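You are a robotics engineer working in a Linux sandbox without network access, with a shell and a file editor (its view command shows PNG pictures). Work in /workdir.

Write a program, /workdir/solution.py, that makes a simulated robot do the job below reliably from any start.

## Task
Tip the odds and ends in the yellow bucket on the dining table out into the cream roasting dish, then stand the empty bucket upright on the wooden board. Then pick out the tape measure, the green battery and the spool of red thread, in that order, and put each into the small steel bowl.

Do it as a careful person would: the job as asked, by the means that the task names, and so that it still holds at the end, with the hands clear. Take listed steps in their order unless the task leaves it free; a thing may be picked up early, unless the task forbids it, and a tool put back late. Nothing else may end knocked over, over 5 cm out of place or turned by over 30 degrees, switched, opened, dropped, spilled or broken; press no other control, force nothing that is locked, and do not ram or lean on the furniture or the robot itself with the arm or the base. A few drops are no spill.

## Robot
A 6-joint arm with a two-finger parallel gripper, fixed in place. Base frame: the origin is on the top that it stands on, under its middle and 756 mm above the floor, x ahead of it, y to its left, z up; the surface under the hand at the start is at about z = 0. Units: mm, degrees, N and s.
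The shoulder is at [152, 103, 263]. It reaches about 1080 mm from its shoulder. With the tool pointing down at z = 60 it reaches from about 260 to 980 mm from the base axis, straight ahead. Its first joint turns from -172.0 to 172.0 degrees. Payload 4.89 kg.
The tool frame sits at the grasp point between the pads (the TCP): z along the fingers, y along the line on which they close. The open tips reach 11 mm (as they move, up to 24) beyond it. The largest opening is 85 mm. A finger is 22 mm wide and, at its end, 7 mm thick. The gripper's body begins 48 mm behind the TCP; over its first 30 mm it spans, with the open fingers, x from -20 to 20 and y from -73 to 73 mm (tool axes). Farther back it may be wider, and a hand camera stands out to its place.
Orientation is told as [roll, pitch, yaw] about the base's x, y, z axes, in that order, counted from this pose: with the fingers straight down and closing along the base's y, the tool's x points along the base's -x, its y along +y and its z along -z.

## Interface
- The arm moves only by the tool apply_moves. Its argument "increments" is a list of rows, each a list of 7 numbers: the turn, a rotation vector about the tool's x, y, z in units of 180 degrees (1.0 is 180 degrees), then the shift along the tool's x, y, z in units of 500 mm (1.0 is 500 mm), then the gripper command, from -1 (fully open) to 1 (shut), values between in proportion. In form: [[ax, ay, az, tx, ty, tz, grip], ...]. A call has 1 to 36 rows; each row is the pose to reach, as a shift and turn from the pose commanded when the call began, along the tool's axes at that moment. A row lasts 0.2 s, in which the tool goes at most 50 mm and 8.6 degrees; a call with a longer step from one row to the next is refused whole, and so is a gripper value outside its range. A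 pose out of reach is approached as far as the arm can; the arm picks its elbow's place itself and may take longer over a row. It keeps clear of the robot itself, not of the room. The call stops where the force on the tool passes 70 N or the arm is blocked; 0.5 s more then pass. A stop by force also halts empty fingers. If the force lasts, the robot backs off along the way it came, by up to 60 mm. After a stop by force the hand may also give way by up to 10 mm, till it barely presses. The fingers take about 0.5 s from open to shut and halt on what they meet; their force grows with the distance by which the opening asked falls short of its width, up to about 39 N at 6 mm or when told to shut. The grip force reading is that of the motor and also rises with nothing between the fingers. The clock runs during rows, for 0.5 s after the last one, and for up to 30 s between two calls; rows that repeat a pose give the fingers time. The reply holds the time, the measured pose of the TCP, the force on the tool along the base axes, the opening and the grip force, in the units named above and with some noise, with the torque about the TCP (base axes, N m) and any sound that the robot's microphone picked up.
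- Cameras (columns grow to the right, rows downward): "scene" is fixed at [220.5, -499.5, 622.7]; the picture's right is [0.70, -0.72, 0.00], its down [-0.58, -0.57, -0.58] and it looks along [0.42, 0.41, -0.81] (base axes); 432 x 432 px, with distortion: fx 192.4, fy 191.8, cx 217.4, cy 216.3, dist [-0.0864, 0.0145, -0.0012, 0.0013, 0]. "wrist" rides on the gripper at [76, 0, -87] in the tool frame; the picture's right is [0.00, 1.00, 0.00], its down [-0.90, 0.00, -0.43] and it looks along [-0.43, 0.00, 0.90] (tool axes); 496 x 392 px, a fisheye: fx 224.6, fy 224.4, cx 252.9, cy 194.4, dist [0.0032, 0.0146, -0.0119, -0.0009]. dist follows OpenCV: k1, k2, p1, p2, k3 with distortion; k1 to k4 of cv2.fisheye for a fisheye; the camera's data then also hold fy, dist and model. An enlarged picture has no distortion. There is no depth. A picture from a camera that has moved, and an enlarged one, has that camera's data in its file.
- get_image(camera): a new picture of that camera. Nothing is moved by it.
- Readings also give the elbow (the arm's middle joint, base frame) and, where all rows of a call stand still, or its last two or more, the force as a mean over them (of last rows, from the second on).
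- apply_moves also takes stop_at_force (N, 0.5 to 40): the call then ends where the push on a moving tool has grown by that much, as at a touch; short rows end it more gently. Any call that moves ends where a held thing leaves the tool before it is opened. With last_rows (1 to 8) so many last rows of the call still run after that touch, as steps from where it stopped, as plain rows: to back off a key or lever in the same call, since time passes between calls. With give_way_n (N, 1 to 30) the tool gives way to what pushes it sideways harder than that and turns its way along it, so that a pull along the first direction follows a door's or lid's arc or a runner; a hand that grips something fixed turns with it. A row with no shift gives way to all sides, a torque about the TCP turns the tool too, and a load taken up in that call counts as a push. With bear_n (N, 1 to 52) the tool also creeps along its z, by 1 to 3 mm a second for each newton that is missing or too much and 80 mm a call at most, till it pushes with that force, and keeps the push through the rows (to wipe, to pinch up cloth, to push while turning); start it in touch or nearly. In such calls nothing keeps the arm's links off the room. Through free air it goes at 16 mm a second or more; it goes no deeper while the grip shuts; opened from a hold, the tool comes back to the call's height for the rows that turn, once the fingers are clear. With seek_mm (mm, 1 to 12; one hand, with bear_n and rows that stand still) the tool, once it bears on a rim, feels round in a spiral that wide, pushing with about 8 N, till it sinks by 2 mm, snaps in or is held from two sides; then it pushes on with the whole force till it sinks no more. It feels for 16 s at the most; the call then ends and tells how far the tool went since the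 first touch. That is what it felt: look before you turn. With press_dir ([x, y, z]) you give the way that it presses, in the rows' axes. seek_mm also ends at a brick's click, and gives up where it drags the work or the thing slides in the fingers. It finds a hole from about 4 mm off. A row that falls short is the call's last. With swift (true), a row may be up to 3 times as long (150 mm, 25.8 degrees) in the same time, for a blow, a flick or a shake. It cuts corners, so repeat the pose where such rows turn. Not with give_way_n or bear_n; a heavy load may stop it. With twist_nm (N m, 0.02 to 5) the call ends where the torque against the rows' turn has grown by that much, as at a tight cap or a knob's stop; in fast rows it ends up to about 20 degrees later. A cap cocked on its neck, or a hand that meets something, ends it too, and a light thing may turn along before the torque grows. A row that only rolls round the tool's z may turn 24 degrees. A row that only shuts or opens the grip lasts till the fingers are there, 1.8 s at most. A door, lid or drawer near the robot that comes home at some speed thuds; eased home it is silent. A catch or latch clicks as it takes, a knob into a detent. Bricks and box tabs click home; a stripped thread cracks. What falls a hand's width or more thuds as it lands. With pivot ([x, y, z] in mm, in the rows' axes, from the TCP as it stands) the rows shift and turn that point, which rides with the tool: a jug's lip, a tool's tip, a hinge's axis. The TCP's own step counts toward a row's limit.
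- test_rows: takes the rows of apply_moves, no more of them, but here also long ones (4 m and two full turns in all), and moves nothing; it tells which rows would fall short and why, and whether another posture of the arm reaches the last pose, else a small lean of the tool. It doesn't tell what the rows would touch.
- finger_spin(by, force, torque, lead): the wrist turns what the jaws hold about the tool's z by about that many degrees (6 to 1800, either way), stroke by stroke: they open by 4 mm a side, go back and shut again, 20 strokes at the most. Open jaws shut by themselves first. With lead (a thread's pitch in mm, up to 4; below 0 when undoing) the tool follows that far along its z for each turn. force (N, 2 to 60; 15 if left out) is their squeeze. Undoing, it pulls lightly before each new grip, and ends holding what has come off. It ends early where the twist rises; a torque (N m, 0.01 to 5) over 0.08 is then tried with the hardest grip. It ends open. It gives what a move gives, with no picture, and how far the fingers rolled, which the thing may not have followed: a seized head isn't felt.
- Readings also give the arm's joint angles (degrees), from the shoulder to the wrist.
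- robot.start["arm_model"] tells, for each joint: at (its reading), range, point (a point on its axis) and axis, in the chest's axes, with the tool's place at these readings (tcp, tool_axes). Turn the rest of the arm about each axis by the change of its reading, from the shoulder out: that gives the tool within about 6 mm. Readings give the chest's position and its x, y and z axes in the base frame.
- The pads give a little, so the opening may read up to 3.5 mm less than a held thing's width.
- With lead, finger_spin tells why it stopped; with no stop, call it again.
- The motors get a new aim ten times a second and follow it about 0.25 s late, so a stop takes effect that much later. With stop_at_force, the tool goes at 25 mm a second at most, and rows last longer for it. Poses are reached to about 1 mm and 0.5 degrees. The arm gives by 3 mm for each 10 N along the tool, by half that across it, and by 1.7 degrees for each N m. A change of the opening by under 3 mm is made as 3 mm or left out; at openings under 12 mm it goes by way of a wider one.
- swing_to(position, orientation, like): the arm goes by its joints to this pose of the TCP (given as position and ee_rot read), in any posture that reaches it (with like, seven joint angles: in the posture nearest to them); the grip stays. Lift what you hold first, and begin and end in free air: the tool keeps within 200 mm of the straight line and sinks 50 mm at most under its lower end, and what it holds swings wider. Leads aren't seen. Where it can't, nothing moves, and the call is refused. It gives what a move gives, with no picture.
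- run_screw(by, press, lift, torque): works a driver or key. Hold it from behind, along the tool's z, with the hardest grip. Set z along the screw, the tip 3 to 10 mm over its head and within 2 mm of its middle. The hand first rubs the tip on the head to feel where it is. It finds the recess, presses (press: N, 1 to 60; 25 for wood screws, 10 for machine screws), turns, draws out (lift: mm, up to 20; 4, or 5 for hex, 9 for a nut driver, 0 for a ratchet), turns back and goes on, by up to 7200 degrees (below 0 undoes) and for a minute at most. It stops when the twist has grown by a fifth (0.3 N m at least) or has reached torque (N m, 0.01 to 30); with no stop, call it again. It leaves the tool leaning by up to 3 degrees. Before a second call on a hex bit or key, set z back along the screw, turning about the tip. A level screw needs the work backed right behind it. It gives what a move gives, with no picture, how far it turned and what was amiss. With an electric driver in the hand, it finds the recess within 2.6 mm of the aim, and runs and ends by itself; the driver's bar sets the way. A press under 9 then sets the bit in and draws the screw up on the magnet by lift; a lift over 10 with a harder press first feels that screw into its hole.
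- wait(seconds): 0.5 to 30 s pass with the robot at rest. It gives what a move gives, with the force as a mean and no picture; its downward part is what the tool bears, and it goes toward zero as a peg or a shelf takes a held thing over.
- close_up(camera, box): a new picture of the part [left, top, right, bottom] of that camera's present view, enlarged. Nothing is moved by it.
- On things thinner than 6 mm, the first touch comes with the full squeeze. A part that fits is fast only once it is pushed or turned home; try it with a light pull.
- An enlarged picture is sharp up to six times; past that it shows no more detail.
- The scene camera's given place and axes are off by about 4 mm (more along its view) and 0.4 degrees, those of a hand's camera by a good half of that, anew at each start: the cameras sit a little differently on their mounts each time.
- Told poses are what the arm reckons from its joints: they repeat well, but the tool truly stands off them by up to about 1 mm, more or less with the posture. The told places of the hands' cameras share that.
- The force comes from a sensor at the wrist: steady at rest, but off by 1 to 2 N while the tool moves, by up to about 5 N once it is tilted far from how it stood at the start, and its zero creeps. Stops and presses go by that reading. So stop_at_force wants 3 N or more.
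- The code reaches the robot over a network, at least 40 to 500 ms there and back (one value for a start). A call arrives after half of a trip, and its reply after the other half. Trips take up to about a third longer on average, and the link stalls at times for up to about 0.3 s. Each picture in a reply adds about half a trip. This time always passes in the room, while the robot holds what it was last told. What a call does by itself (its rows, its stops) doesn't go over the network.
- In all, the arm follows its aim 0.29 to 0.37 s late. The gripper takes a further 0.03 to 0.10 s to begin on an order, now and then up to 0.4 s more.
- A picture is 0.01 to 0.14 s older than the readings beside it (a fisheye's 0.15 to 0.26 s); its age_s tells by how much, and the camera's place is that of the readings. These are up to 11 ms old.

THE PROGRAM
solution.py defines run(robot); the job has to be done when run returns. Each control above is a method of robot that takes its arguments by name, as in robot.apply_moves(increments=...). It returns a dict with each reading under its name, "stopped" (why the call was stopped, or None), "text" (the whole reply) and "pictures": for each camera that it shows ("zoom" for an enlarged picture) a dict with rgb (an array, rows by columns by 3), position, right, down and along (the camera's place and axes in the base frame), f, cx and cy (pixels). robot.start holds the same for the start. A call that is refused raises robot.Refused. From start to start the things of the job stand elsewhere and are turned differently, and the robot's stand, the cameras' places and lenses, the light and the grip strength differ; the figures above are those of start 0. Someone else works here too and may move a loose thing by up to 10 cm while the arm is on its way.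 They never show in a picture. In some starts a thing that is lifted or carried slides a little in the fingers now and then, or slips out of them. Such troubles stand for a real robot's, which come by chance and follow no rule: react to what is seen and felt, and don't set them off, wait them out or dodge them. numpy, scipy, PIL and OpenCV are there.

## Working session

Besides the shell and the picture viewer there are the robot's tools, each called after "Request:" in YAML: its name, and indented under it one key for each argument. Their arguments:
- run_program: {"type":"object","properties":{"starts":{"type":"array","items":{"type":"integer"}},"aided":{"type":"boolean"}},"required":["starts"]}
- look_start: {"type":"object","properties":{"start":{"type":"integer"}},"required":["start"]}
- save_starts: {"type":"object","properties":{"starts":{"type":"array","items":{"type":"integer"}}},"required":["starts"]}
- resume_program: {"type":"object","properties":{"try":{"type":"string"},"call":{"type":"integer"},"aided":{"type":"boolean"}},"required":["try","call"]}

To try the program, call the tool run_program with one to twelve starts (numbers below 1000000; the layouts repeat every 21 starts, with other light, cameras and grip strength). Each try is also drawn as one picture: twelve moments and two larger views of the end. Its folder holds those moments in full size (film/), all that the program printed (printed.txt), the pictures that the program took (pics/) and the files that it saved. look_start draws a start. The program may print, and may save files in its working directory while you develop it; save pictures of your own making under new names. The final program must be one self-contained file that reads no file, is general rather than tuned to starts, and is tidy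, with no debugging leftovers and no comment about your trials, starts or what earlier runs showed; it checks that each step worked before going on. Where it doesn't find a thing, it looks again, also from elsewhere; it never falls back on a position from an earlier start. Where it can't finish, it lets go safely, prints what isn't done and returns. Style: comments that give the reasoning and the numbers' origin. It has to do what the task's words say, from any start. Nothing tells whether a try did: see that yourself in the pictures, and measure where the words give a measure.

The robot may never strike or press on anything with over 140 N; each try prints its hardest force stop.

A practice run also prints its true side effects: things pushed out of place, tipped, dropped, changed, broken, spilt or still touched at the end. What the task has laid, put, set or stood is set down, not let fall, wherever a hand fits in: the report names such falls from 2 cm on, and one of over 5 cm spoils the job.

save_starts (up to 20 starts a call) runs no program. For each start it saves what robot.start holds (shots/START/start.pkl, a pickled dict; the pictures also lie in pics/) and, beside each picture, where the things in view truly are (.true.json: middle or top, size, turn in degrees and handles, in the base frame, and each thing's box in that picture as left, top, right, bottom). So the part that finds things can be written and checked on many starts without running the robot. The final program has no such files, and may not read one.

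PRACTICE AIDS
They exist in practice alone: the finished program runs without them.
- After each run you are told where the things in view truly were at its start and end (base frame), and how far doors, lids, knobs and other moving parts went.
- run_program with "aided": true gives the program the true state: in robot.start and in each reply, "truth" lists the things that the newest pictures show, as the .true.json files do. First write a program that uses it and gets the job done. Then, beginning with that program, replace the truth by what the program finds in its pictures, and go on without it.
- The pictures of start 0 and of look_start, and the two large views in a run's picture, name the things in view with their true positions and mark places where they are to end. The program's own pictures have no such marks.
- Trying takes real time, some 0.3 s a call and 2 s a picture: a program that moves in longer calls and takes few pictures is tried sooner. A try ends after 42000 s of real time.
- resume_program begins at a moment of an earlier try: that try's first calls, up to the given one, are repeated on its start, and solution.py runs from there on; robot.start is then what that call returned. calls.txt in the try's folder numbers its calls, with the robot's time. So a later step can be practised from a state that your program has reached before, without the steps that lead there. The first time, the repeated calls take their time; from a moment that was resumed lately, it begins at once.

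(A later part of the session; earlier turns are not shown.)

Request:
run_program:
  starts: [5000,5001,5002,5003,5004,5005,5006,5007,5008,5009,5010]
  aided: false

```text
start 5000: the program ran to its end; ended at 366 s after 193 calls; force stops 0; side effects: none; picture: runs/030_start5000/film.png
truly, at the start (base frame, mm): bucket middle [269.0, -297.0, 133.0], turned -45.0 degrees; roasting dish middle [552.0, -551.0, 30.0], turned -45.0 degrees; bread board middle [488.0, -35.0, 8.0], turned 45.0 degrees; tape measure middle [297.0, -269.0, 37.0], turned -45.0 degrees; prep bowl middle [766.0, -187.0, 30.0], turned -111.0 degrees; battery middle [220.0, -289.0, 11.0], turned -45.0 degrees; spool of thread middle [269.0, -353.0, 24.0], turned -45.0 degrees; bucket handle middle [175.0, -391.0, 238.0], turned to 93.0 degrees (shut 93.0, open -93.0)
truly, at the end (base frame, mm): bucket middle [488.0, -41.0, 149.0], turned -3.0 degrees; roasting dish middle [552.0, -551.0, 30.0], turned -45.0 degrees; bread board middle [488.0, -35.0, 8.0], turned 45.0 degrees; tape measure middle [769.0, -192.0, 27.0], turned 43.0 degrees; prep bowl middle [766.0, -188.0, 30.0], turned -111.0 degrees; battery middle [743.0, -211.0, 51.0], turned -142.0 degrees; spool of thread middle [738.0, -158.0, 45.0], turned 134.0 degrees; bucket handle middle [482.0, -174.0, 254.0], turned to 93.0 degrees (shut 93.0, open -93.0)
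truly, parts that move: bucket handle turns from 93 (shut) to -93 (open) degrees: 93 at the start, 70.3 to 93 on the way, 93 at the end
Done.

start 5001: the program ran to its end; ended at 369 s after 206 calls; force stops 0; side effects: none; picture: runs/030_start5001/film.png
truly, at the start (base frame, mm): bucket middle [670.0, -450.0, 133.0], turned 90.0 degrees; roasting dish middle [487.0, 80.0, 30.0], turned -80.0 degrees; bread board middle [330.0, -480.0, 8.0], turned -180.0 degrees; tape measure middle [630.0, -450.0, 37.0], turned 90.0 degrees; prep bowl middle [347.0, -181.0, 30.0], turned -152.0 degrees; battery middle [700.0, -490.0, 11.0], turned 90.0 degrees; spool of thread middle [710.0, -410.0, 24.0], turned 90.0 degrees; table candle middle [350.0, -780.0, 185.0], turned 90.0 degrees
truly, at the end (base frame, mm): bucket middle [340.0, -484.0, 149.0], turned 106.0 degrees; roasting dish middle [487.0, 80.0, 30.0], turned -80.0 degrees; bread board middle [330.0, -480.0, 8.0], turned -180.0 degrees; tape measure middle [349.0, -185.0, 27.0], turned -2.0 degrees; prep bowl middle [347.0, -181.0, 30.0], turned -152.0 degrees; battery middle [391.0, -180.0, 32.0], turned 150.0 degrees; spool of thread middle [351.0, -138.0, 44.0], turned -90.0 degrees; bucket handle middle [467.0, -446.0, 254.0], turned to 93.0 degrees (shut 93.0, open -93.0)
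truly, parts that move: bucket handle turns from 93 (shut) to -93 (open) degrees: 93 at the start, 66.2 to 93 on the way, 93 at the end
Done.

start 5002: the program ran to its end; ended at 422 s after 197 calls; force stops 0; side effects: none; picture: runs/030_start5002/film.png
truly, at the start (base frame, mm): bucket middle [304.0, -262.0, 133.0], turned -45.0 degrees; roasting dish middle [702.0, -459.0, 30.0], turned -140.0 degrees; bread board middle [523.0, 0.0, 8.0], turned 45.0 degrees; tape measure middle [332.0, -233.0, 37.0], turned -45.0 degrees; prep bowl middle [896.0, -309.0, 30.0], turned 179.0 degrees; battery middle [255.0, -254.0, 11.0], turned -45.0 degrees; spool of thread middle [304.0, -318.0, 24.0], turned -45.0 degrees; bucket handle middle [210.0, -355.0, 238.0], turned to 93.0 degrees (shut 93.0, open -93.0)
truly, at the end (base frame, mm): bucket middle [527.0, -4.0, 149.0], turned -28.0 degrees; roasting dish middle [702.0, -459.0, 30.0], turned -140.0 degrees; bread board middle [523.0, 0.0, 8.0], turned 45.0 degrees; tape measure middle [894.0, -306.0, 26.0], turned -143.0 degrees; prep bowl middle [896.0, -310.0, 30.0], turned 179.0 degrees; battery middle [904.0, -272.0, 46.0], turned 73.0 degrees; spool of thread middle [922.0, -343.0, 43.0], turned 127.0 degrees; bucket handle middle [466.0, -122.0, 254.0], turned to 93.0 degrees (shut 93.0, open -93.0)
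truly, parts that move: bucket handle turns from 93 (shut) to -93 (open) degrees: 93 at the start, 67.2 to 93 on the way, 93 at the end
Done.

start 5003: the program ran to its end; ended at 415 s after 179 calls; force stops 0; side effects: none; picture: runs/030_start5003/film.png
truly, at the start (base frame, mm): bucket middle [304.0, -332.0, 133.0], turned -45.0 degrees; roasting dish middle [587.0, -587.0, 30.0], turned -45.0 degrees; bread board middle [523.0, -71.0, 8.0], turned 45.0 degrees; tape measure middle [332.0, -304.0, 37.0], turned -45.0 degrees; prep bowl middle [839.0, -304.0, 30.0], turned 54.0 degrees; battery middle [255.0, -325.0, 11.0], turned -45.0 degrees; spool of thread middle [304.0, -389.0, 24.0], turned -45.0 degrees; bucket handle middle [210.0, -426.0, 238.0], turned to 93.0 degrees (shut 93.0, open -93.0)
truly, at the end (base frame, mm): bucket middle [525.0, -69.0, 149.0], turned 73.0 degrees; roasting dish middle [587.0, -587.0, 30.0], turned -45.0 degrees; bread board middle [523.0, -71.0, 8.0], turned 45.0 degrees; tape measure middle [842.0, -301.0, 28.0], turned 160.0 degrees; prep bowl middle [838.0, -306.0, 30.0], turned 54.0 degrees; battery middle [801.0, -288.0, 28.0], turned 140.0 degrees; spool of thread middle [824.0, -345.0, 44.0], turned -41.0 degrees; bucket handle middle [652.0, -107.0, 254.0], turned to 93.0 degrees (shut 93.0, open -93.0)
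truly, parts that move: bucket handle turns from 93 (shut) to -93 (open) degrees: 93 at the start, 65.6 to 93 on the way, 93 at the end
Done.

start 5004: the program ran to its end; ended at 494 s after 225 calls; force stops 0; side effects: none; picture: runs/030_start5004/film.png
truly, at the start (base frame, mm): bucket middle [304.0, -262.0, 133.0], turned -45.0 degrees; roasting dish middle [644.0, -467.0, 30.0], turned 72.0 degrees; bread board middle [523.0, 0.0, 8.0], turned 45.0 degrees; tape measure middle [332.0, -233.0, 37.0], turned -45.0 degrees; prep bowl middle [890.0, -257.0, 30.0], turned -145.0 degrees; battery middle [255.0, -254.0, 11.0], turned -45.0 degrees; spool of thread middle [304.0, -318.0, 24.0], turned -45.0 degrees; bucket handle middle [210.0, -355.0, 238.0], turned to 93.0 degrees (shut 93.0, open -93.0)
truly, at the end (base frame, mm): bucket middle [512.0, 0.0, 149.0], turned -55.0 degrees; roasting dish middle [646.0, -470.0, 30.0], turned 72.0 degrees; bread board middle [523.0, 0.0, 8.0], turned 45.0 degrees; tape measure middle [894.0, -263.0, 28.0], turned 10.0 degrees; prep bowl middle [892.0, -260.0, 30.0], turned -146.0 degrees; battery middle [851.0, -265.0, 28.0], turned -147.0 degrees; spool of thread middle [885.0, -218.0, 48.0], turned 102.0 degrees; bucket handle middle [403.0, -76.0, 254.0], turned to 93.0 degrees (shut 93.0, open -93.0)
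truly, parts that move: bucket handle turns from 93 (shut) to -93 (open) degrees: 93 at the start, 72.9 to 93 on the way, 93 at the end
Done.

start 5005: the program ran to its end; ended at 396 s after 191 calls; force stops 0; side effects: none; picture: runs/030_start5005/film.png
truly, at the start (base frame, mm): bucket middle [304.0, -332.0, 133.0], turned -45.0 degrees; roasting dish middle [620.0, -503.0, 30.0], turned -118.0 degrees; bread board middle [523.0, -71.0, 8.0], turned 45.0 degrees; tape measure middle [332.0, -304.0, 37.0], turned -45.0 degrees; prep bowl middle [918.0, -236.0, 30.0], turned 107.0 degrees; battery middle [255.0, -325.0, 11.0], turned -45.0 degrees; spool of thread middle [304.0, -389.0, 24.0], turned -45.0 degrees; bucket handle middle [210.0, -426.0, 238.0], turned to 93.0 degrees (shut 93.0, open -93.0)
truly, at the end (base frame, mm): bucket middle [512.0, -71.0, 149.0], turned 4.0 degrees; roasting dish middle [620.0, -503.0, 30.0], turned -118.0 degrees; bread board middle [523.0, -71.0, 8.0], turned 45.0 degrees; tape measure middle [911.0, -231.0, 26.0], turned -117.0 degrees; prep bowl middle [914.0, -235.0, 30.0], turned 107.0 degrees; battery middle [873.0, -213.0, 40.0], turned -31.0 degrees; spool of thread middle [943.0, -263.0, 50.0], turned -167.0 degrees; bucket handle middle [522.0, -203.0, 254.0], turned to 93.0 degrees (shut 93.0, open -93.0)
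truly, parts that move: bucket handle turns from 93 (shut) to -93 (open) degrees: 93 at the start, 73.8 to 93 on the way, 93 at the end
Done.

start 5006: the program ran to its end; ended at 379 s after 205 calls; force stops 0; side effects: none; picture: runs/030_start5006/film.png
truly, at the start (base frame, mm): bucket middle [304.0, -262.0, 133.0], turned -45.0 degrees; roasting dish middle [647.0, -539.0, 30.0], turned -137.0 degrees; bread board middle [523.0, 0.0, 8.0], turned 45.0 degrees; tape measure middle [332.0, -233.0, 37.0], turned -45.0 degrees; prep bowl middle [820.0, -309.0, 30.0], turned 155.0 degrees; battery middle [255.0, -254.0, 11.0], turned -45.0 degrees; spool of thread middle [304.0, -318.0, 24.0], turned -45.0 degrees; table candle middle [297.0, 198.0, 185.0], turned -45.0 degrees; orange middle [733.0, 174.0, 34.0]; candlestick middle [297.0, 198.0, 65.0], turned -45.0 degrees; table candle middle [509.0, 410.0, 185.0], turned -45.0 degrees; orange middle [717.0, 238.0, 35.0]
truly, at the end (base frame, mm): bucket middle [522.0, 3.0, 149.0], turned -47.0 degrees; roasting dish middle [647.0, -539.0, 30.0], turned -137.0 degrees; bread board middle [523.0, 0.0, 8.0], turned 45.0 degrees; tape measure middle [824.0, -314.0, 26.0], turned -139.0 degrees; prep bowl middle [821.0, -311.0, 30.0], turned 156.0 degrees; battery middle [856.0, -285.0, 31.0], turned -134.0 degrees; spool of thread middle [789.0, -341.0, 54.0], turned -75.0 degrees; bucket handle middle [425.0, -88.0, 254.0], turned to 93.0 degrees (shut 93.0, open -93.0)
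truly, parts that move: bucket handle turns from 93 (shut) to -93 (open) degrees: 93 at the start, 67.1 to 93 on the way, 93 at the end
Done.

start 5007: the program ran to its end; ended at 416 s after 199 calls; force stops 0; side effects: none; picture: runs/030_start5007/film.png
truly, at the start (base frame, mm): bucket middle [304.0, -332.0, 133.0], turned -45.0 degrees; roasting dish middle [663.0, -522.0, 30.0], turned -31.0 degrees; bread board middle [523.0, -71.0, 8.0], turned 45.0 degrees; tape measure middle [332.0, -304.0, 37.0], turned -45.0 degrees; prep bowl middle [900.0, -243.0, 30.0], turned 113.0 degrees; battery middle [255.0, -325.0, 11.0], turned -45.0 degrees; spool of thread middle [304.0, -389.0, 24.0], turned -45.0 degrees
truly, at the end (base frame, mm): bucket middle [518.0, -65.0, 149.0], turned 70.0 degrees; roasting dish middle [662.0, -522.0, 30.0], turned -31.0 degrees; bread board middle [523.0, -71.0, 8.0], turned 45.0 degrees; tape measure middle [895.0, -242.0, 28.0], turned -133.0 degrees; prep bowl middle [900.0, -243.0, 30.0], turned 113.0 degrees; battery middle [901.0, -200.0, 29.0], turned -99.0 degrees; spool of thread middle [915.0, -255.0, 61.0], turned 134.0 degrees; bucket handle middle [643.0, -110.0, 254.0], turned to 93.0 degrees (shut 93.0, open -93.0)
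truly, parts that move: bucket handle turns from 93 (shut) to -93 (open) degrees: 93 at the start, 66.4 to 93 on the way, 93 at the end
Trying again: stopped in row 8: the held thing left the tool; the commanded pose is now the measured one
Done.

start 5008: the program ran to its end; ended at 446 s after 207 calls; force stops 0; side effects: none; picture: runs/030_start5008/film.png
truly, at the start (base frame, mm): bucket middle [304.0, -262.0, 133.0], turned -45.0 degrees; roasting dish middle [587.0, -516.0, 30.0], turned -45.0 degrees; bread board middle [523.0, 0.0, 8.0], turned 45.0 degrees; tape measure middle [332.0, -233.0, 37.0], turned -45.0 degrees; prep bowl middle [1001.0, -116.0, 30.0], turned -117.0 degrees; battery middle [255.0, -254.0, 11.0], turned -45.0 degrees; spool of thread middle [304.0, -318.0, 24.0], turned -45.0 degrees; bucket handle middle [210.0, -355.0, 238.0], turned to 93.0 degrees (shut 93.0, open -93.0)
truly, at the end (base frame, mm): bucket middle [517.0, -5.0, 149.0], turned -15.0 degrees; roasting dish middle [587.0, -516.0, 30.0], turned -45.0 degrees; bread board middle [523.0, 0.0, 8.0], turned 45.0 degrees; tape measure middle [996.0, -115.0, 26.0], turned -77.0 degrees; prep bowl middle [1001.0, -115.0, 30.0], turned -116.0 degrees; battery middle [968.0, -108.0, 45.0], turned -129.0 degrees; spool of thread middle [1037.0, -94.0, 48.0], turned -172.0 degrees; bucket handle middle [482.0, -133.0, 254.0], turned to 93.0 degrees (shut 93.0, open -93.0)
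truly, parts that move: bucket handle turns from 93 (shut) to -93 (open) degrees: 93 at the start, 66 to 93 on the way, 93 at the end
Done.

start 5009: the program ran to its end; ended at 438 s after 221 calls; force stops 0; side effects: none; picture: runs/030_start5009/film.png
truly, at the start (base frame, mm): bucket middle [304.0, -262.0, 133.0], turned -45.0 degrees; roasting dish middle [694.0, -518.0, 30.0], turned 129.0 degrees; bread board middle [523.0, 0.0, 8.0], turned 45.0 degrees; tape measure middle [332.0, -233.0, 37.0], turned -45.0 degrees; prep bowl middle [985.0, -303.0, 30.0], turned 3.0 degrees; battery middle [255.0, -254.0, 11.0], turned -45.0 degrees; spool of thread middle [304.0, -318.0, 24.0], turned -45.0 degrees; table candle middle [297.0, 198.0, 185.0], turned -45.0 degrees; candlestick middle [297.0, 198.0, 65.0], turned -45.0 degrees; table candle middle [509.0, 410.0, 185.0], turned -45.0 degrees
truly, at the end (base frame, mm): bucket middle [518.0, -1.0, 149.0], turned -49.0 degrees; roasting dish middle [694.0, -518.0, 30.0], turned 129.0 degrees; bread board middle [523.0, 0.0, 8.0], turned 45.0 degrees; tape measure middle [990.0, -302.0, 28.0], turned -12.0 degrees; prep bowl middle [983.0, -306.0, 30.0], turned 2.0 degrees; battery middle [984.0, -261.0, 35.0], turned -112.0 degrees; spool of thread middle [944.0, -291.0, 47.0], turned -20.0 degrees; bucket handle middle [417.0, -88.0, 254.0], turned to 93.0 degrees (shut 93.0, open -93.0)
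truly, parts that move: bucket handle turns from 93 (shut) to -93 (open) degrees: 93 at the start, 69.8 to 93 on the way, 93 at the end
Done.

start 5010: the program ran to its end; ended at 373 s after 175 calls; force stops 0; side effects: none; picture: runs/030_start5010/film.png
truly, at the start (base frame, mm): bucket middle [340.0, -297.0, 133.0], turned -45.0 degrees; roasting dish middle [608.0, -517.0, 30.0], turned -134.0 degrees; bread board middle [559.0, -35.0, 8.0], turned 45.0 degrees; tape measure middle [368.0, -269.0, 37.0], turned -45.0 degrees; prep bowl middle [791.0, -278.0, 30.0], turned 101.0 degrees; battery middle [290.0, -289.0, 11.0], turned -45.0 degrees; spool of thread middle [340.0, -353.0, 24.0], turned -45.0 degrees; table candle middle [332.0, 163.0, 185.0], turned -45.0 degrees; bucket handle middle [246.0, -391.0, 238.0], turned to 93.0 degrees (shut 93.0, open -93.0)
truly, at the end (base frame, mm): bucket middle [570.0, -40.0, 149.0], turned 14.0 degrees; roasting dish middle [608.0, -517.0, 30.0], turned -134.0 degrees; bread board middle [559.0, -35.0, 8.0], turned 45.0 degrees; tape measure middle [793.0, -274.0, 27.0], turned 162.0 degrees; prep bowl middle [790.0, -279.0, 30.0], turned 101.0 degrees; battery middle [775.0, -261.0, 48.0], turned -3.0 degrees; spool of thread middle [749.0, -260.0, 50.0], turned 162.0 degrees; bucket handle middle [602.0, -169.0, 254.0], turned to 93.0 degrees (shut 93.0, open -93.0)
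truly, parts that move: bucket handle turns from 93 (shut) to -93 (open) degrees: 93 at the start, 69.1 to 93 on the way, 93 at the end
Done.
```

```bash
cd /workdir; cat dev/src/[0-9]*.py | cmp - solution.py && echo same; ls runs/030_start5007 runs/030_start5007/film; cat runs/030_start5007/printed.txt; wc -l runs/030_start5007/calls.txt
```

```text
same
runs/030_start5007:
calls.txt
film
film.png
pics
printed.txt
solution.py

runs/030_start5007/film:
00_0s.png
01_25s.png
02_47s.png
03_72s.png
04_88s.png
05_117s.png
06_151s.png
07_193s.png
08_230s.png
09_291s.png
10_351s.png
11_416s.png
Trying again: stopped in row 8: the held thing left the tool; the commanded pose is now the measured one
Done.
199 runs/030_start5007/calls.txt
```

View /workdir/runs/030_start5007/film.png

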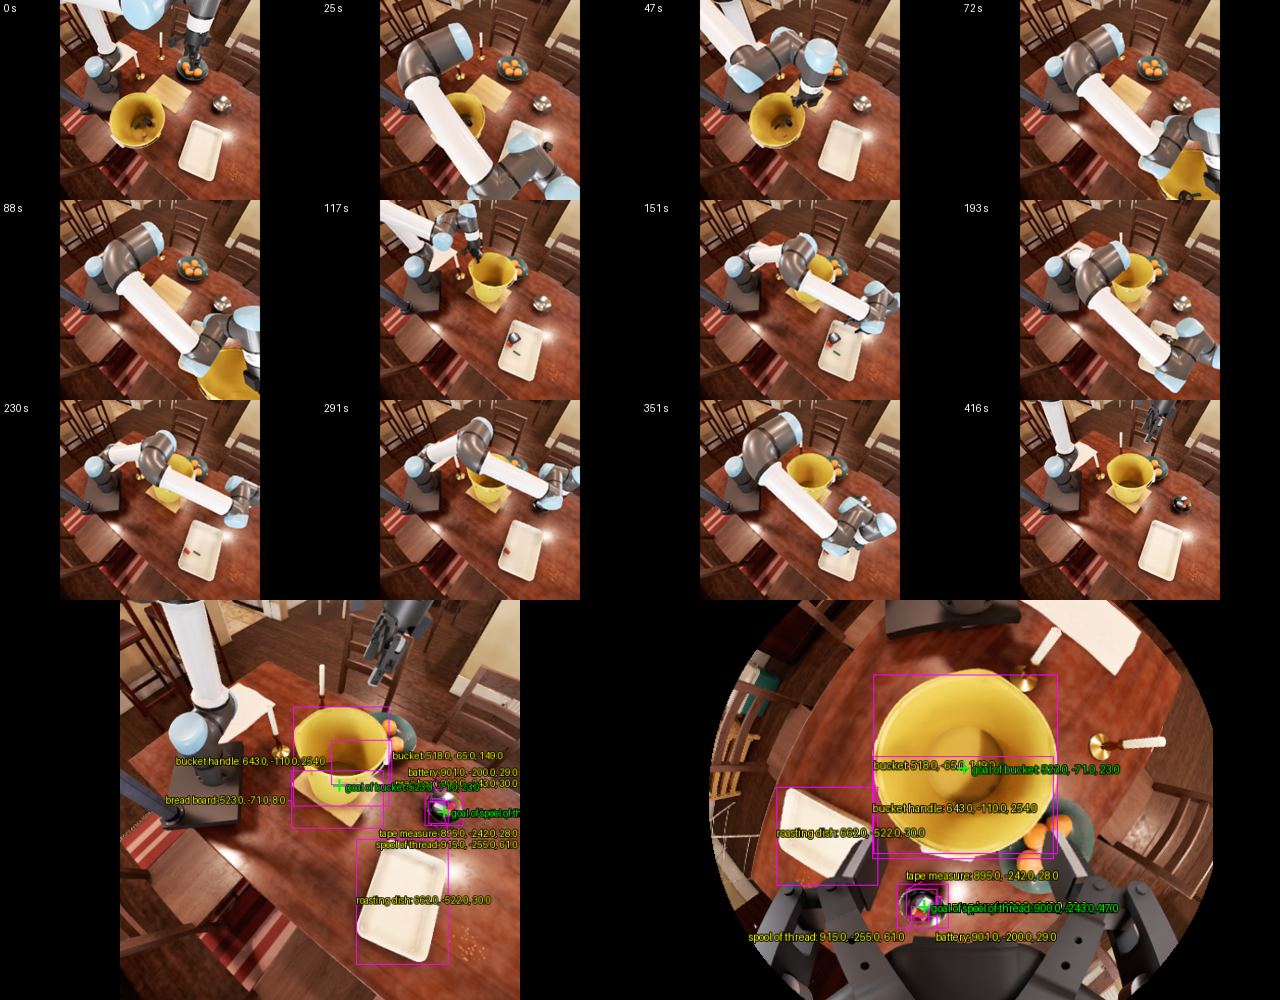

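```bash
cd /workdir && ls runs/030_start5007/pics | tail -14; grep -n -i "left the tool\|stopped" runs/030_start5007/calls.txt | cut -c1-200 | head; sed -n 70,90p runs/030_start5007/calls.txt | cut -c1-160; python3 - <<'E'
import glob
from PIL import Image, ImageDraw
ims=[]
for s in range(5000,5011):
    z=sorted(glob.glob(f'runs/030_start{s}/pics/*zoom*.png'))
    if not z: print(s,'no zoom'); continue
    im=Image.open(z[-1]).convert('RGB').resize((330,330)); ImageDraw.Draw(im).text((4,4),str(s),fill='yellow'); ims.append(im)
z=sorted(glob.glob('runs/030_start5007/pics/*zoom*.png'))
if z:
    im=Image.open(z[-2]).convert('RGB').resize((330,330)); ImageDraw.Draw(im).text((4,4),'5007 b',fill='yellow'); ims.append(im)
M=Image.new('RGB',(330*4,330*3))
for k,im in enumerate(ims): M.paste(im,(330*(k%4),330*(k//4)))
M.save('dev/bowls030.png')
E
```

```text
201_zoom.json
201_zoom.png
205_wrist.json
205_wrist.png
214_wrist.json
214_wrist.png
227_wrist.json
227_wrist.png
230_zoom.json
230_zoom.png
233_zoom.json
233_zoom.png
237_wrist.json
237_wrist.png
70 141.5 s apply_moves
71 141.7 s close_up
72 151.3 s test_rows
73 154.8 s apply_moves
74 155.0 s get_image
75 155.4 s test_rows
76 160.8 s apply_moves
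77 162.5 s apply_moves
78 162.7 s test_rows
79 164.9 s apply_moves
80 166.6 s apply_moves
81 166.7 s test_rows
82 169.6 s apply_moves
83 169.9 s test_rows
84 172.9 s apply_moves
85 173.1 s get_image
86 173.7 s test_rows
87 178.2 s apply_moves
88 178.4 s close_up
89 178.8 s test_rows
90 183.7 s apply_moves
```

View /workdir/dev/bowls030.png

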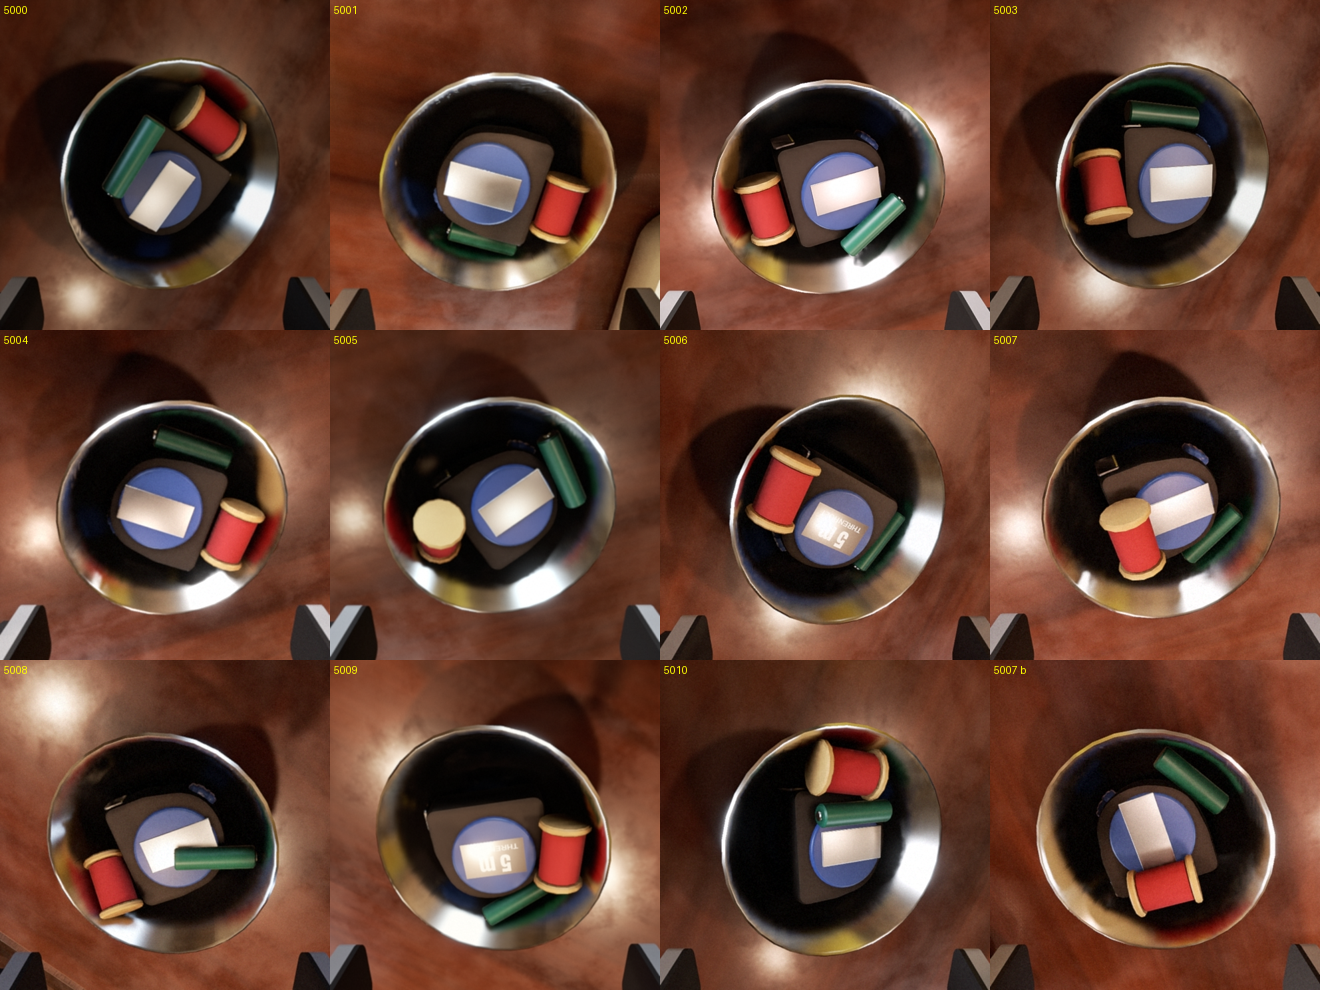

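```bash
cd /workdir && cat dev/src/35_grasp.py; cat dev/resume.py; cat dev/shim.py | head -70
```

```text
# ---------------------------------------------------------------- planning with the small things

MARGINS = (8, 6, 4, 3, 2)                       # sideways; places are known to 2 or 3 mm
HOVER = 85.0                                    # this far back, the tips are over any rim


class Ground:
    """A map of heights in 1 mm cells round a place, widened by each of the margins."""

    def __init__(self, world, middle, things):
        self.corner = middle[:2] - 130
        x, y = (c + np.arange(260.0) for c in self.corner)
        cells = np.dstack(np.meshgrid(x, y, 0, indexing="ij"))
        tops = [thing.shape.heights(pose, cells) for thing, pose in things]
        height = np.max([world.heights(cells)] + tops, axis=0)
        discs = {m: cv2.getStructuringElement(cv2.MORPH_ELLIPSE, (2 * m + 1, 2 * m + 1))
                 for m in MARGINS + (0,)}
        self.widened = {m: cv2.dilate(height, disc) for m, disc in discs.items()}
        self.crowding = ndimage.gaussian_filter(height, 20)

    def cells(self, points):
        index = np.rint(points[..., :2] - self.corner).astype(int).clip(0, 259)
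        return index[..., 0], index[..., 1]

    def headroom(self, points, margin):
        """By how much each set of points could be lowered."""
        return (points[..., 2] - self.widened[margin][self.cells(points)]).min(-1)


@lru_cache(maxsize=None)
def hand_skin(gap):
    """Points on fingers and palm at a whole-numbered gap, closest together at the tips."""
    return np.vstack([box_skin(low, high, 4 if high[2] > 0 else 12)
                      for low, high in finger_boxes(gap)])


def attitudes(yaws, leans, courses):
    """Fingers-down attitudes, as (lean, R); the courses of the leans count from each yaw."""
    return [(lean, slanted(yaw + course, lean) @ turn(UP, yaw) @ FINGERS_DOWN)
            for lean in leans for yaw in yaws for course in (courses if lean else [0])]


def arm_costs(world, places, turns):
    """What speaks against the arm's posture for each place and attitude, and back from there."""
    places, turns = np.broadcast_arrays(np.asarray(places)[..., None], turns)
    R = np.concatenate([turns, turns])
    p = np.concatenate([places[..., 0], places[..., 0] - HOVER * turns[:, :, 2]])
    room = np.where(can_take(p, R, 1), world.arm_room(p, R, ("dish", "bowl", "board"), False), -1)
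    costs = np.where(room > 3, np.maximum(20 - room, 0) ** 2 / 15, np.inf)
    return (costs + 0.02 * np.abs(np.degrees(to_posture(p, R)[:, 5]))).reshape(2, -1).max(0)


def bowl_attitudes(world):
    """The attitudes in which the hand can get into the bowl, as (cost, R), best first.

    A far bowl is only in reach with the fingers leaning outwards, and the arm is then low
    over the bucket. So it is tried at the near side of the bowl, where it is a little higher.
    """
    outward = bearing(world.bowl.p - SHOULDER)
    leans = [(0, 0)] + [(lean, course) for lean in (10, 18, 26, 34, 42)
                        for course in (0, -20, 20, -45, 45, -90, 90, 180)]
    turns = np.array([slanted(outward + course, lean) @ turn(UP, outward + yaw) @ FINGERS_DOWN
                      for lean, course in leans for yaw in range(0, 360, 30)])
    own = np.repeat([0.15 * lean for lean, _ in leans], 12)
    costs = own + np.mean([arm_costs(world, world.bowl.p + 50 * UP - near * heading(outward), turns)
                           .clip(0, 60) for near in (0, 25)], axis=0)
    return [(costs[k], turns[k]) for k in np.argsort(costs)[:70] if costs[k] < 60]


def plan_bucket_spot(world):
    """The place on the board where the bucket is least in the arm's way to the bowl.

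    The foot is 206 across and the board 240 by 300, so all of these keep it on the board.
    """
    def cost(offset):
        trial = copy.copy(world)
        trial.bucket = standing(*world.board.apply(offset)[:2], 0, BOARD_HEIGHT)
        best = min((c for c, _ in bowl_attitudes(trial)), default=60)
        return best + 0.1 * np.abs(offset) @ [2, 1, 0]

    return np.array(min(((x, y, 0) for x in (0, -9, 9) for y in (0, -28, 28)), key=cost), float)


def level_yaw(pose):
    """The course of whichever of the thing's z and y lies flatter: the pinches are square to it."""
    return bearing(pose.R[:, 2] if abs(pose.R[2, 2]) < 0.7 else pose.R[:, 1])


def stands(thing, R):
    """From 0 to 1, whether the thing would stay up on its end or edge from this attitude.

    The spool topples from 37 degrees on and the tape measure from 25; 12 more make sure of it.
    """
    return ramp(abs(R[2, 2]), 0.6, 0.45) if thing is TAPE else ramp(abs(R[2, 2]), 0.65, 0.78)


# `held` is the thing's pose in the tool frame once the fingers have turned it square.
Grasp = namedtuple("Grasp", "cost tool opening width held")


def seat_fingers(ground, skin, middle, R, pinch, least):
    """The best (cost, tool, opening) for this attitude, or None where the fingers don't fit.

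    `skin` is the thing's surface about the pinch's middle, along the tool's axes.
    """
    beyond = np.array([9, 7, 5.5, 4, 2.5])      # how far the shut tips reach past the middle
    # The pads are 22 wide, so 8 mm off its middle they still cover that by 3.
    width, slide, options = pinch.width, np.clip(0.72 * skin[:, 0].max(), 8, pinch.slide), []
    for shift in (s for s in (0, -4, 4, -8, 8, -13, 13, -17, 17) if abs(s) <= slide):
        sides = skin[np.abs(skin[:, 0] - shift) < 14, 1]
        for margin in (m for m in MARGINS if m >= least):
            opening = min(round(np.ptp(sides)) + 2 * max(margin, 4), 85)
            places = middle + np.c_[np.full(5, shift), np.full(5, (sides.min() + sides.max()) / 2),
                                    beyond - tip_reach(width)] @ R.T
            hand = np.vstack([hand_skin(opening), hand_skin(round(width))]) @ R.T
            free = ground.headroom(places[:, None] + hand, margin) > 1.2
            if free.any() and opening - np.ptp(sides) > 2 * least:
                k, spare = free.argmax(), min(margin, (opening - np.ptp(sides)) / 2)
                cost = 0.5 * abs(shift) + 40 / spare + 0.5 * (beyond[0] - beyond[k]) + 6 * (k == 4)
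                options.append((cost, Pose(places[k], R), opening))
                break
    return min(options, key=lambda o: o[0], default=None)


def plan_grasps(world, ground, thing, pose, least):
    """The best few grasps that leave the fingers `least` mm to all sides, best first."""
    leans, turns = zip(*attitudes(level_yaw(pose) + np.arange(0, 360, 10), (0, 8, 16, 26, 36),
                                  (0, 90, 180, 270)))
    axes = np.array([pose.R @ pinch.axis for pinch in thing.pinches])
    askew = (np.degrees(np.arccos(np.abs(np.array(turns)[:, :, 1] @ axes.T).clip(0, 1)))
             / [pinch.leeway for pinch in thing.pinches])
    costs = (np.where(askew.min(1) < 1, 10 * askew.min(1), np.inf) + 0.2 * np.array(leans)
             + arm_costs(world, pose.p + 12 * UP, turns))
    if thing is not TAPE:
        # A standing one is taken at a slant, so that the opposite slant lays it down in the bowl.
        costs += 20 * ramp(np.abs(np.array(turns)[:, :, 2] @ pose.R[:, 2]), 0.85, 1.0)
    skin = pose.apply(thing.shape.points)
    grasps = []
    for k in np.argsort(costs)[:np.isfinite(costs).sum()]:
        if len(grasps) >= 10 and costs[k] > min(g.cost for g in grasps) + 5:
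            break
        pinch, R = thing.pinches[askew[k].argmin()], turns[k]
        middle, axis = pose.apply(pinch.middle), axes[askew[k].argmin()]
        seat = seat_fingers(ground, (skin - middle) @ R, middle, R, pinch, least)
        if seat:
            cost, tool, opening = seat
            square = Rotation.from_rotvec(np.cross(axis, R[:, 1]) * np.sign(axis @ R[:, 1]))
            held = Pose(tool.local(middle) * [1, 0, 1], R.T @ square.as_matrix() @ pose.R)
            grasps.append(Grasp(costs[k] + cost, tool, opening, pinch.width,
                                held.shifted(-held.R @ pinch.middle)))
    return sorted(grasps, key=lambda g: g.cost)[:6]


def rests_on(upper, lower):
    """Whether a good part of one thing lies over the other; both are a thing with its pose."""
    points = upper[1].apply(upper[0].shape.points)
    tops = lower[0].shape.heights(lower[1], points)
    return np.mean((tops > 0) & (points[:, 2] > tops)) > 0.06


def shut_hands(world, pose, step):
    """The shut hand over a thing in the attitudes that the arm can take, as (cost, tool, points).

    A leaning hand touches with an edge of its tips; the middle of that edge is the origin.
    """
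    leans, turns = zip(*attitudes(level_yaw(pose) + np.arange(0, 360, step), (0, 10, 20, 32),
                                  (0, 90, 180, 270)))
    costs = 0.3 * np.array(leans) + arm_costs(world, pose.p + 30 * UP, turns)
    for k in np.flatnonzero(np.isfinite(costs)):
        hand = hand_skin(0) @ turns[k].T
        edge = hand[hand[:, 2] < hand[:, 2].min() + 0.5].mean(0)
        yield costs[k], Pose(-edge, turns[k]), hand - edge


def plan_drag(world, ground, thing, pose):
    """How to get a hemmed-in thing into the open with the shut fingers pressed on its top.

    Returns the tool's pose at the touch and the stroke, or None.
    """
    # A lying round thing follows the fingers along its axis. Across it, it rolls at half their
    # speed, so the stroke has to end before it comes out behind the tips.
    across = heading(level_yaw(pose) + 90) * (thing is not TAPE and abs(pose.R[2, 2]) < 0.7)
    body, top = pose.apply(thing.shape.points), np.r_[pose.p[:2], thing.shape.heights(pose, pose.p)]

    def shift(stroke):
        return stroke - 0.5 * (stroke @ across) * across

    def crowding(stroke):
        return 2 * ground.crowding[ground.cells(pose.p + shift(stroke))]

    ways = [heading(level_yaw(pose) + a) for a in range(0, 360, 30)]
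    ways = [way for way in ways if ground.headroom(body + shift(20 * way), 0)
            > min(ground.headroom(body, 0), 0) - 3]
    ways = sorted(ways, key=lambda way: crowding(40 * way))[:5]
    steps = (-8, -4, 0, 4, 8)
    offsets = np.array([[x, y, 0] for x in steps for y in steps]) @ turn(UP, level_yaw(pose)).T
    options = []
    for cost, tool, hand in shut_hands(world, pose, 45):
        tips = hand[hand_skin(0)[:, 2] > tip_reach(0) - 0.1]
        # With no margin, the fingers slide down the dish's sloping wall, which does no harm.
        free = np.array([ground.headroom(top + offsets[:, None] + hand, m) > 2
                         for m in MARGINS + (0,)])
        margins = np.array(MARGINS + (1,))[free.argmax(0)]
        for offset, margin in zip(offsets[free[-1]], margins[free[-1]]):
            if max(np.hypot(*(tips + offset + d)[:, :2].T).min() for d in ring(2, 0, 4)) > 2.7:
                continue
            for way in ways:
                rolling = way @ across * across
                behind = (-(tips + offset) @ rolling).max() / max(rolling @ rolling, 1e-6)
                length = min(2 * behind - 4, 45) if rolling @ rolling > 1e-6 else 45
                if length > 10:
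                    extra = 30 / margin + 0.3 * np.linalg.norm(offset) + crowding(length * way)
                    options.append((cost + extra, tool.shifted(top + offset), length * way))
    for _, tool, stroke in sorted(options, key=lambda o: o[0]):
        sweep = tool.apply(hand_skin(0)) + np.linspace(0, 1, 5)[:, None, None] * stroke
        if ground.headroom(sweep, 0).min() > 2:
            return tool, stroke
    return None


def plan_topple(world, ground, pose):
    """How to lay the tape measure flat when it stands on its edge, as a pose and a stroke; or None.

    The push is 7 mm under its top, which is just over the dish's rim. The fingers start clear
    of its face, and it falls once its top has gone 28 mm, its own thickness. No wall may stand
    where it lands.
    """
    top, options = np.r_[pose.p[:2], TAPE.shape.heights(pose, pose.p) - 7], []
    for cost, tool, hand in shut_hands(world, pose, 90):
        for way in (heading(level_yaw(pose)), -heading(level_yaw(pose))):
            places = top + np.linspace(-34, 28, 8)[:, None] * way
            landing = ground.widened[8][ground.cells(top + np.arange(20, 66, 5)[:, None] * way)]
            if (landing.max() < 50 and ground.headroom(places[:, None] + hand, 4).min() > 1
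                    and can_take(*stack([tool.shifted(x) for x in places[[0, -1]]])).all()):
                options.append((cost + landing.mean(), tool.shifted(places[0]), 62 * way))
    return min(options, key=lambda o: o[0])[1:] if options else None


def seating(ground, thing, grasp, spots, R):
    """The heights of the held thing's middle over these spots: at which it touches down, and at
    which the fingers also have room to open by 4 mm each and to be drawn out."""
    body = grasp.held.apply(thing.shape.points) - grasp.held.p
    hand = hand_skin(round(min(grasp.width + 8, 85))) - grasp.held.p
    touch = -ground.headroom(spots[:, None] + body @ R.T, 0)
    return touch, np.maximum(touch, 1 - ground.headroom(spots[:, None] + hand @ R.T, 3))


def rolled_height(ground, thing, spots, R):
    """How low a round thing gets from these spots, by lying down and rolling up to 10 mm."""
    axis, (radius, _, half) = R[:, 2] * np.copysign(1, R[2, 2]), thing.shape.corners.max(0)
    # From a slant it falls about its lowest edge, which takes its middle along.
    along = half * (1 - np.hypot(*axis[:2])) + radius * axis[2]
    course = bearing(axis) + 90
    lying = Pose(along * heading(course - 90), turn(UP, course) @ ON_SIDE)
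    body = spots[:, None] + lying.apply(thing.shape.points)
    return -np.max([ground.headroom(body + by * heading(course), 0) for by in (-10, 0, 10)], axis=0)


def bedded_tape(bowl, released):
    """Where the tape measure comes to lie when it is let go flat in the bowl: its two corners
    and its round side touch the wall, which puts it 27 mm up and 5 mm towards that side."""
    course = bearing(released.R[:, 1])
    return standing(*(bowl.p + 5 * heading(course))[:2], course - 90, 27)


def plan_aside(world, thing, grasp, others):
    """The tool pose that sets the held thing down in the dish, away from the others; or None."""
    R = grasp.tool.R
    spots = world.dish.apply([[x, y, 0] for x in (-40, 0, 40) for y in (-75, -35, 0, 35, 75)])
    touch, height = seating(Ground(world, world.dish.p, others), thing, grasp, spots, R)
    places = spots + height[:, None] * UP - R @ grasp.held.p
    room = np.min([np.hypot(*(spots - pose.p)[:, :2].T) for _, pose in others], axis=0)
    costs = 2 * height - touch - room.clip(0, 110) + arm_costs(world, places, R)
    return Pose(places[costs.argmin()], R) if np.isfinite(costs.min()) else None


def plan_release(world, ground, thing, grasp, avoid):
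    """(cost, tool pose) that brings the held thing lowest into the bowl, or None.

    `avoid` holds places that it is to keep away from.
    """
    spots = world.bowl.p + np.vstack([np.zeros(3), ring(8, 0, 6), ring(18, 0, 12), ring(27, 0, 16),
                                      ring(33, 0, 18), ring(39, 0, 20)])
    spots = spots[np.linalg.norm(spots - world.bowl.p, axis=1) < BOWL_RIM - thing.shape.radius - 5]
    places, turns, costs = [], [], []
    for _, R in bowl_attitudes(world):
        touch, height = seating(ground, thing, grasp, spots, R)
        # Low is good, and better still where the thing itself touches down and has no way to fall.
        cost = (height + 0.7 * (height - touch) + 0.15 * np.degrees(np.arccos(-R[2, 2].clip(-1, 1)))
                + 20 * stands(thing, R @ grasp.held.R)
                + sum(ramp(np.hypot(*(spots - x)[:, :2].T), 45, 10) * 40 for x in avoid))
        if thing is SPOOL:
            # On top of the tape measure it would stand out over the rim; beside it, it sinks in.
            cost += rolled_height(ground, thing, spots, R @ grasp.held.R)
        for k in np.argsort(cost)[:16]:
            places.append(spots[k] + height[k] * UP - R @ grasp.held.p)
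            turns.append(R)
            costs.append(cost[k])
    costs = np.array(costs) + arm_costs(world, places, turns) if costs else np.array([np.inf])
    k = costs.argmin()
    return (costs[k], Pose(places[k], turns[k])) if np.isfinite(costs[k]) else None



_run = run
def _wrap(cls, name, fmt):
    f = getattr(cls, name)
    def g(self, *a, **k):
        t = _time.process_time()
        try: r = f(self, *a, **k)
        except Exception as e:
            log('  !!', name, repr(e)[:150]); raise
        try: log('  >>', name, fmt(self, a, r), 'cpu %.1f' % (_time.process_time() - t))
        except Exception as e: log('  >>', name, 'fmt', repr(e))
        return r
    setattr(cls, name, g)
_NM = {'bucket':'bucket','dish':'roasting dish','board':'bread board','bowl':'prep bowl','tape measure':'tape measure','battery':'battery','spool':'spool of thread'}
def _err(s, name, pose):
    t = s.arm.robot.truth.get(_NM[name])
    if pose is None: return name + ' None'
    o = '%s %s yaw %.0f tilt %.0f' % (name, pose.p.round().astype(int).tolist(), pose.yaw, tilt_of(pose))
    return o + (' err %s' % (pose.p - t['centre']).round()[:3 if name in ('tape measure','battery','spool') else 2].astype(int).tolist() if t else '')
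_wrap(Scout, 'survey', lambda s, a, r: ([_err(s, t.name, getattr(s.world, t.name)) for t in LARGE_THINGS], [o.pose.p[:2].round().tolist() for o in s.world.others[::2]], (s.arm.mount * np.repeat([57.3, 1], 3)).round(1).tolist()))
_wrap(Scout, 'sight', lambda s, a, r: (r if r is None else round(r, 1), _err(s, a[0].name, getattr(s.world, a[0].name))))
_wrap(Scout, 'look_at_bucket', lambda s, a, r: (_err(s, 'bucket', s.world.bucket), int(bucket_contents(r, s.world.bucket))))
_wrap(Scout, 'locate', lambda s, a, r: [_err(s, a[0].name, r[0])] + [_err(s, t.name, p) for t, p in r[1]])
_wrap(Scout, 'lies_there', lambda s, a, r: r)
_wrap(Job, 'choose_grasp', lambda s, a, r: r and ('cost %.0f open %d width %d lean %.0f z %.1f' % (r.cost, r.opening, r.width, 180 - tilt_of(r.tool), r.tool.p[2]), r.held.p.round().tolist()))
for _n in ('take_bucket', 'tip_bucket', 'stand_bucket', 'make_room', 'pick', 'place', 'let_go'): _wrap(Job, _n, lambda s, a, r: '')
for _n in ('topple', 'drag', 'set_aside'): _wrap(Job, _n, lambda s, a, r: r)
_fs = find_small
def find_small(*a):
    f = _fs(*a); log('  find_small', a[1].name, f and (f.pose.p.round().tolist(), round(f.match, 2), round(f.seen, 2))); return f
_pr = plan_release
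def plan_release(*a):
    r = _pr(*a)
    if _sys._getframe(1).f_code.co_name == 'place' and r:
        P = r[1].then(a[3].held); log('  release cost %.0f tcp z %.1f lean %.0f thing r %.0f z %.0f tilt %.0f room %.0f' % (r[0], r[1].p[2], 180 - tilt_of(r[1]), apart(P, a[0].bowl), P.p[2], tilt_of(P), a[0].path_room([r[1]], ('bowl',), False)[0]))
    return r
def run(robot):
    try: _run(_Spy(robot))
    except Exception:
        log(_tb.format_exc()); print(_tb.format_exc()[-700:])
_ji = Job.__init__
def _ji2(s, r):
    r.start = {**r.start, 'pictures': r.get_image(camera='wrist')['pictures']}
    _ji(s, r); s.tipped = True
Job.__init__ = _ji2
_sv = Scout.survey
def _survey(s):
    w = s.world; pics = list(s.sweep(SURVEY[0])); T = s.arm.robot.truth
    g = lambda n: T[n]['centre'][:2]
    yaw = [v for k, v in T['roasting dish'].items() if 'turn' in k or 'yaw' in k][0]
    w.bucket = standing(*g('bucket'), 0, 16); w.board = standing(*g('bucket'), 45); w.bowl = standing(*g('prep bowl'))
    w.dish = find_large(pics, DISH, np.r_[g('roasting dish'), 0], 100).pose
    for swing in (-90, 90):
        s.aim(w.dish.p, 330, (0, 0, swing)); pics.append(s.picture())
    s.blank_out(pics, DISH); s.arm.mount = mount_error(pics, [(DISH, w.dish), (BUCKET, w.bucket)])
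Scout.survey = _survey
Job.see_to_bucket = lambda s: None


# ======================================================================== DEV SHIM
import pickle as _pk, sys as _sys, time as _time, traceback as _tb
_LOG = open('log.txt', 'a') if False else None
def log(*a):
    with open('log.txt', 'a') as f: print(*a, file=f)
class _Spy:
    def __init__(s, robot):
        s._r = robot; s.start = robot.start; s.Refused = robot.Refused; s.n = 0; s.last = robot.start; s.truth = {}; s.tag = ''
        s._note(robot.start)
    def _note(s, r):
        for t in r.get('truth') or []: s.truth[t['name']] = t
    def _who(s):
        f = _sys._getframe(2); names = []
        while f and f.f_code.co_name not in ('run', '_run'):
            names.append(f.f_code.co_name); f = f.f_back
        return '<'.join(n for n in names if n not in ('send', 'picture', '<lambda>', '<listcomp>'))[:70]
    def __getattr__(s, name):
        def call(**kw):
            r = getattr(s._r, name)(**kw); s.n += 1; s._note(r)
            if name in ('get_image', 'close_up'):
                d = list(r['pictures'].values())[0]
                _pk.dump(dict(data=d, position=s.last['position'], ee_rot=s.last['ee_rot'], gap=s.last['finger_gap'], truth=dict(s.truth), seen=[t['name'] for t in r.get('truth') or []], tag=s.tag, who=s._who()), open('p%03d.pkl' % s.n, 'wb'))
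                log(s.n, name, s.tag, s._who())
            elif name == 'apply_moves':
                s.last = r
                log(s.n, 't', r['t'], s._who(), 'rows', len(kw['increments']), 'p', r['position'], 'F', r['wrist_force'], 'gap', r['finger_gap'], r['grip_force'], *(['STOP', r['stopped']] if r['stopped'] else []), *[l for l in r['text'].split('\n') if 'sound' in l.lower() or 'heard' in l.lower()])
            return r
        return call
```

```bash
cd /workdir && sed -n 150,199p runs/030_start5007/calls.txt | tr '\n' ';' ; ls runs/030_start5007/pics/*.png | tail -14; cat dev/devrun.py
```

```text
150 307.9 s get_image;151 308.4 s test_rows;152 311.8 s apply_moves;153 312.0 s close_up;154 312.4 s test_rows;155 317.1 s apply_moves;156 317.2 s close_up;157 322.6 s test_rows;158 326.1 s apply_moves;159 326.3 s get_image;160 326.8 s test_rows;161 331.4 s apply_moves;162 331.6 s test_rows;163 336.2 s apply_moves;164 336.4 s close_up;165 336.9 s test_rows;166 341.5 s apply_moves;167 341.7 s close_up;168 350.6 s test_rows;169 353.2 s apply_moves;170 353.4 s get_image;171 353.7 s test_rows;172 359.2 s apply_moves;173 360.8 s apply_moves;174 361.0 s test_rows;175 364.1 s apply_moves;176 365.4 s test_rows;177 370.9 s apply_moves;178 371.1 s get_image;179 371.4 s test_rows;180 374.7 s apply_moves;181 374.9 s test_rows;182 377.9 s apply_moves;183 379.5 s apply_moves;184 379.7 s test_rows;185 382.4 s apply_moves;186 382.7 s test_rows;187 388.8 s apply_moves;188 389.0 s test_rows;189 395.0 s apply_moves;190 395.2 s get_image;191 395.7 s test_rows;192 399.2 s apply_moves;193 399.4 s close_up;194 399.8 s test_rows;195 404.5 s apply_moves;196 404.6 s close_up;197 411.5 s test_rows;198 416.0 s apply_moves;199 416.2 s get_image;runs/030_start5007/pics/163_wrist.png
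runs/030_start5007/pics/172_wrist.png
runs/030_start5007/pics/183_wrist.png
runs/030_start5007/pics/186_zoom.png
runs/030_start5007/pics/189_zoom.png
runs/030_start5007/pics/193_wrist.png
runs/030_start5007/pics/198_zoom.png
runs/030_start5007/pics/201_zoom.png
runs/030_start5007/pics/205_wrist.png
runs/030_start5007/pics/214_wrist.png
runs/030_start5007/pics/227_wrist.png
runs/030_start5007/pics/230_zoom.png
runs/030_start5007/pics/233_zoom.png
runs/030_start5007/pics/237_wrist.png

_run = run
def _wrap(cls, name, fmt):
    f = getattr(cls, name)
    def g(self, *a, **k):
        t = _time.process_time()
        try: r = f(self, *a, **k)
        except Exception as e:
            log('  !!', name, repr(e)[:150]); raise
        try: log('  >>', name, fmt(self, a, r), 'cpu %.1f' % (_time.process_time() - t))
        except Exception as e: log('  >>', name, 'fmt', repr(e))
        return r
    setattr(cls, name, g)
_NM = {'bucket':'bucket','dish':'roasting dish','board':'bread board','bowl':'prep bowl','tape measure':'tape measure','battery':'battery','spool':'spool of thread'}
def _err(s, name, pose):
    t = s.arm.robot.truth.get(_NM[name])
    if pose is None: return name + ' None'
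    o = '%s %s yaw %.0f tilt %.0f' % (name, pose.p.round().astype(int).tolist(), pose.yaw, tilt_of(pose))
    return o + (' err %s' % (pose.p - t['centre']).round()[:3 if name in ('tape measure','battery','spool') else 2].astype(int).tolist() if t else '')
_wrap(Scout, 'survey', lambda s, a, r: ([_err(s, t.name, getattr(s.world, t.name)) for t in LARGE_THINGS], [o.pose.p[:2].round().tolist() for o in s.world.others[::2]], (s.arm.mount * np.repeat([57.3, 1], 3)).round(1).tolist()))
_wrap(Scout, 'sight', lambda s, a, r: (r if r is None else round(r, 1), _err(s, a[0].name, getattr(s.world, a[0].name))))
_wrap(Scout, 'look_at_bucket', lambda s, a, r: (_err(s, 'bucket', s.world.bucket), int(bucket_contents(r, s.world.bucket))))
_wrap(Scout, 'locate', lambda s, a, r: [_err(s, a[0].name, r[0])] + [_err(s, t.name, p) for t, p in r[1]])
_wrap(Scout, 'lies_there', lambda s, a, r: r)
_wrap(Job, 'choose_grasp', lambda s, a, r: r and ('cost %.0f open %d width %d lean %.0f z %.1f' % (r.cost, r.opening, r.width, 180 - tilt_of(r.tool), r.tool.p[2]), r.held.p.round().tolist()))
for _n in ('take_bucket', 'tip_bucket', 'stand_bucket', 'make_room', 'pick', 'place', 'let_go'): _wrap(Job, _n, lambda s, a, r: '')
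for _n in ('topple', 'drag', 'set_aside'): _wrap(Job, _n, lambda s, a, r: r)
_fs = find_small
def find_small(*a):
    f = _fs(*a); log('  find_small', a[1].name, f and (f.pose.p.round().tolist(), round(f.match, 2), round(f.seen, 2))); return f
_pr = plan_release
def plan_release(*a):
    r = _pr(*a)
    if _sys._getframe(1).f_code.co_name == 'place' and r:
        P = r[1].then(a[3].held); log('  release cost %.0f tcp z %.1f lean %.0f thing r %.0f z %.0f tilt %.0f room %.0f' % (r[0], r[1].p[2], 180 - tilt_of(r[1]), apart(P, a[0].bowl), P.p[2], tilt_of(P), a[0].path_room([r[1]], ('bowl',), False)[0]))
    return r
def run(robot):
    try: _run(_Spy(robot))
    except Exception:
        log(_tb.format_exc()); print(_tb.format_exc()[-700:])
```

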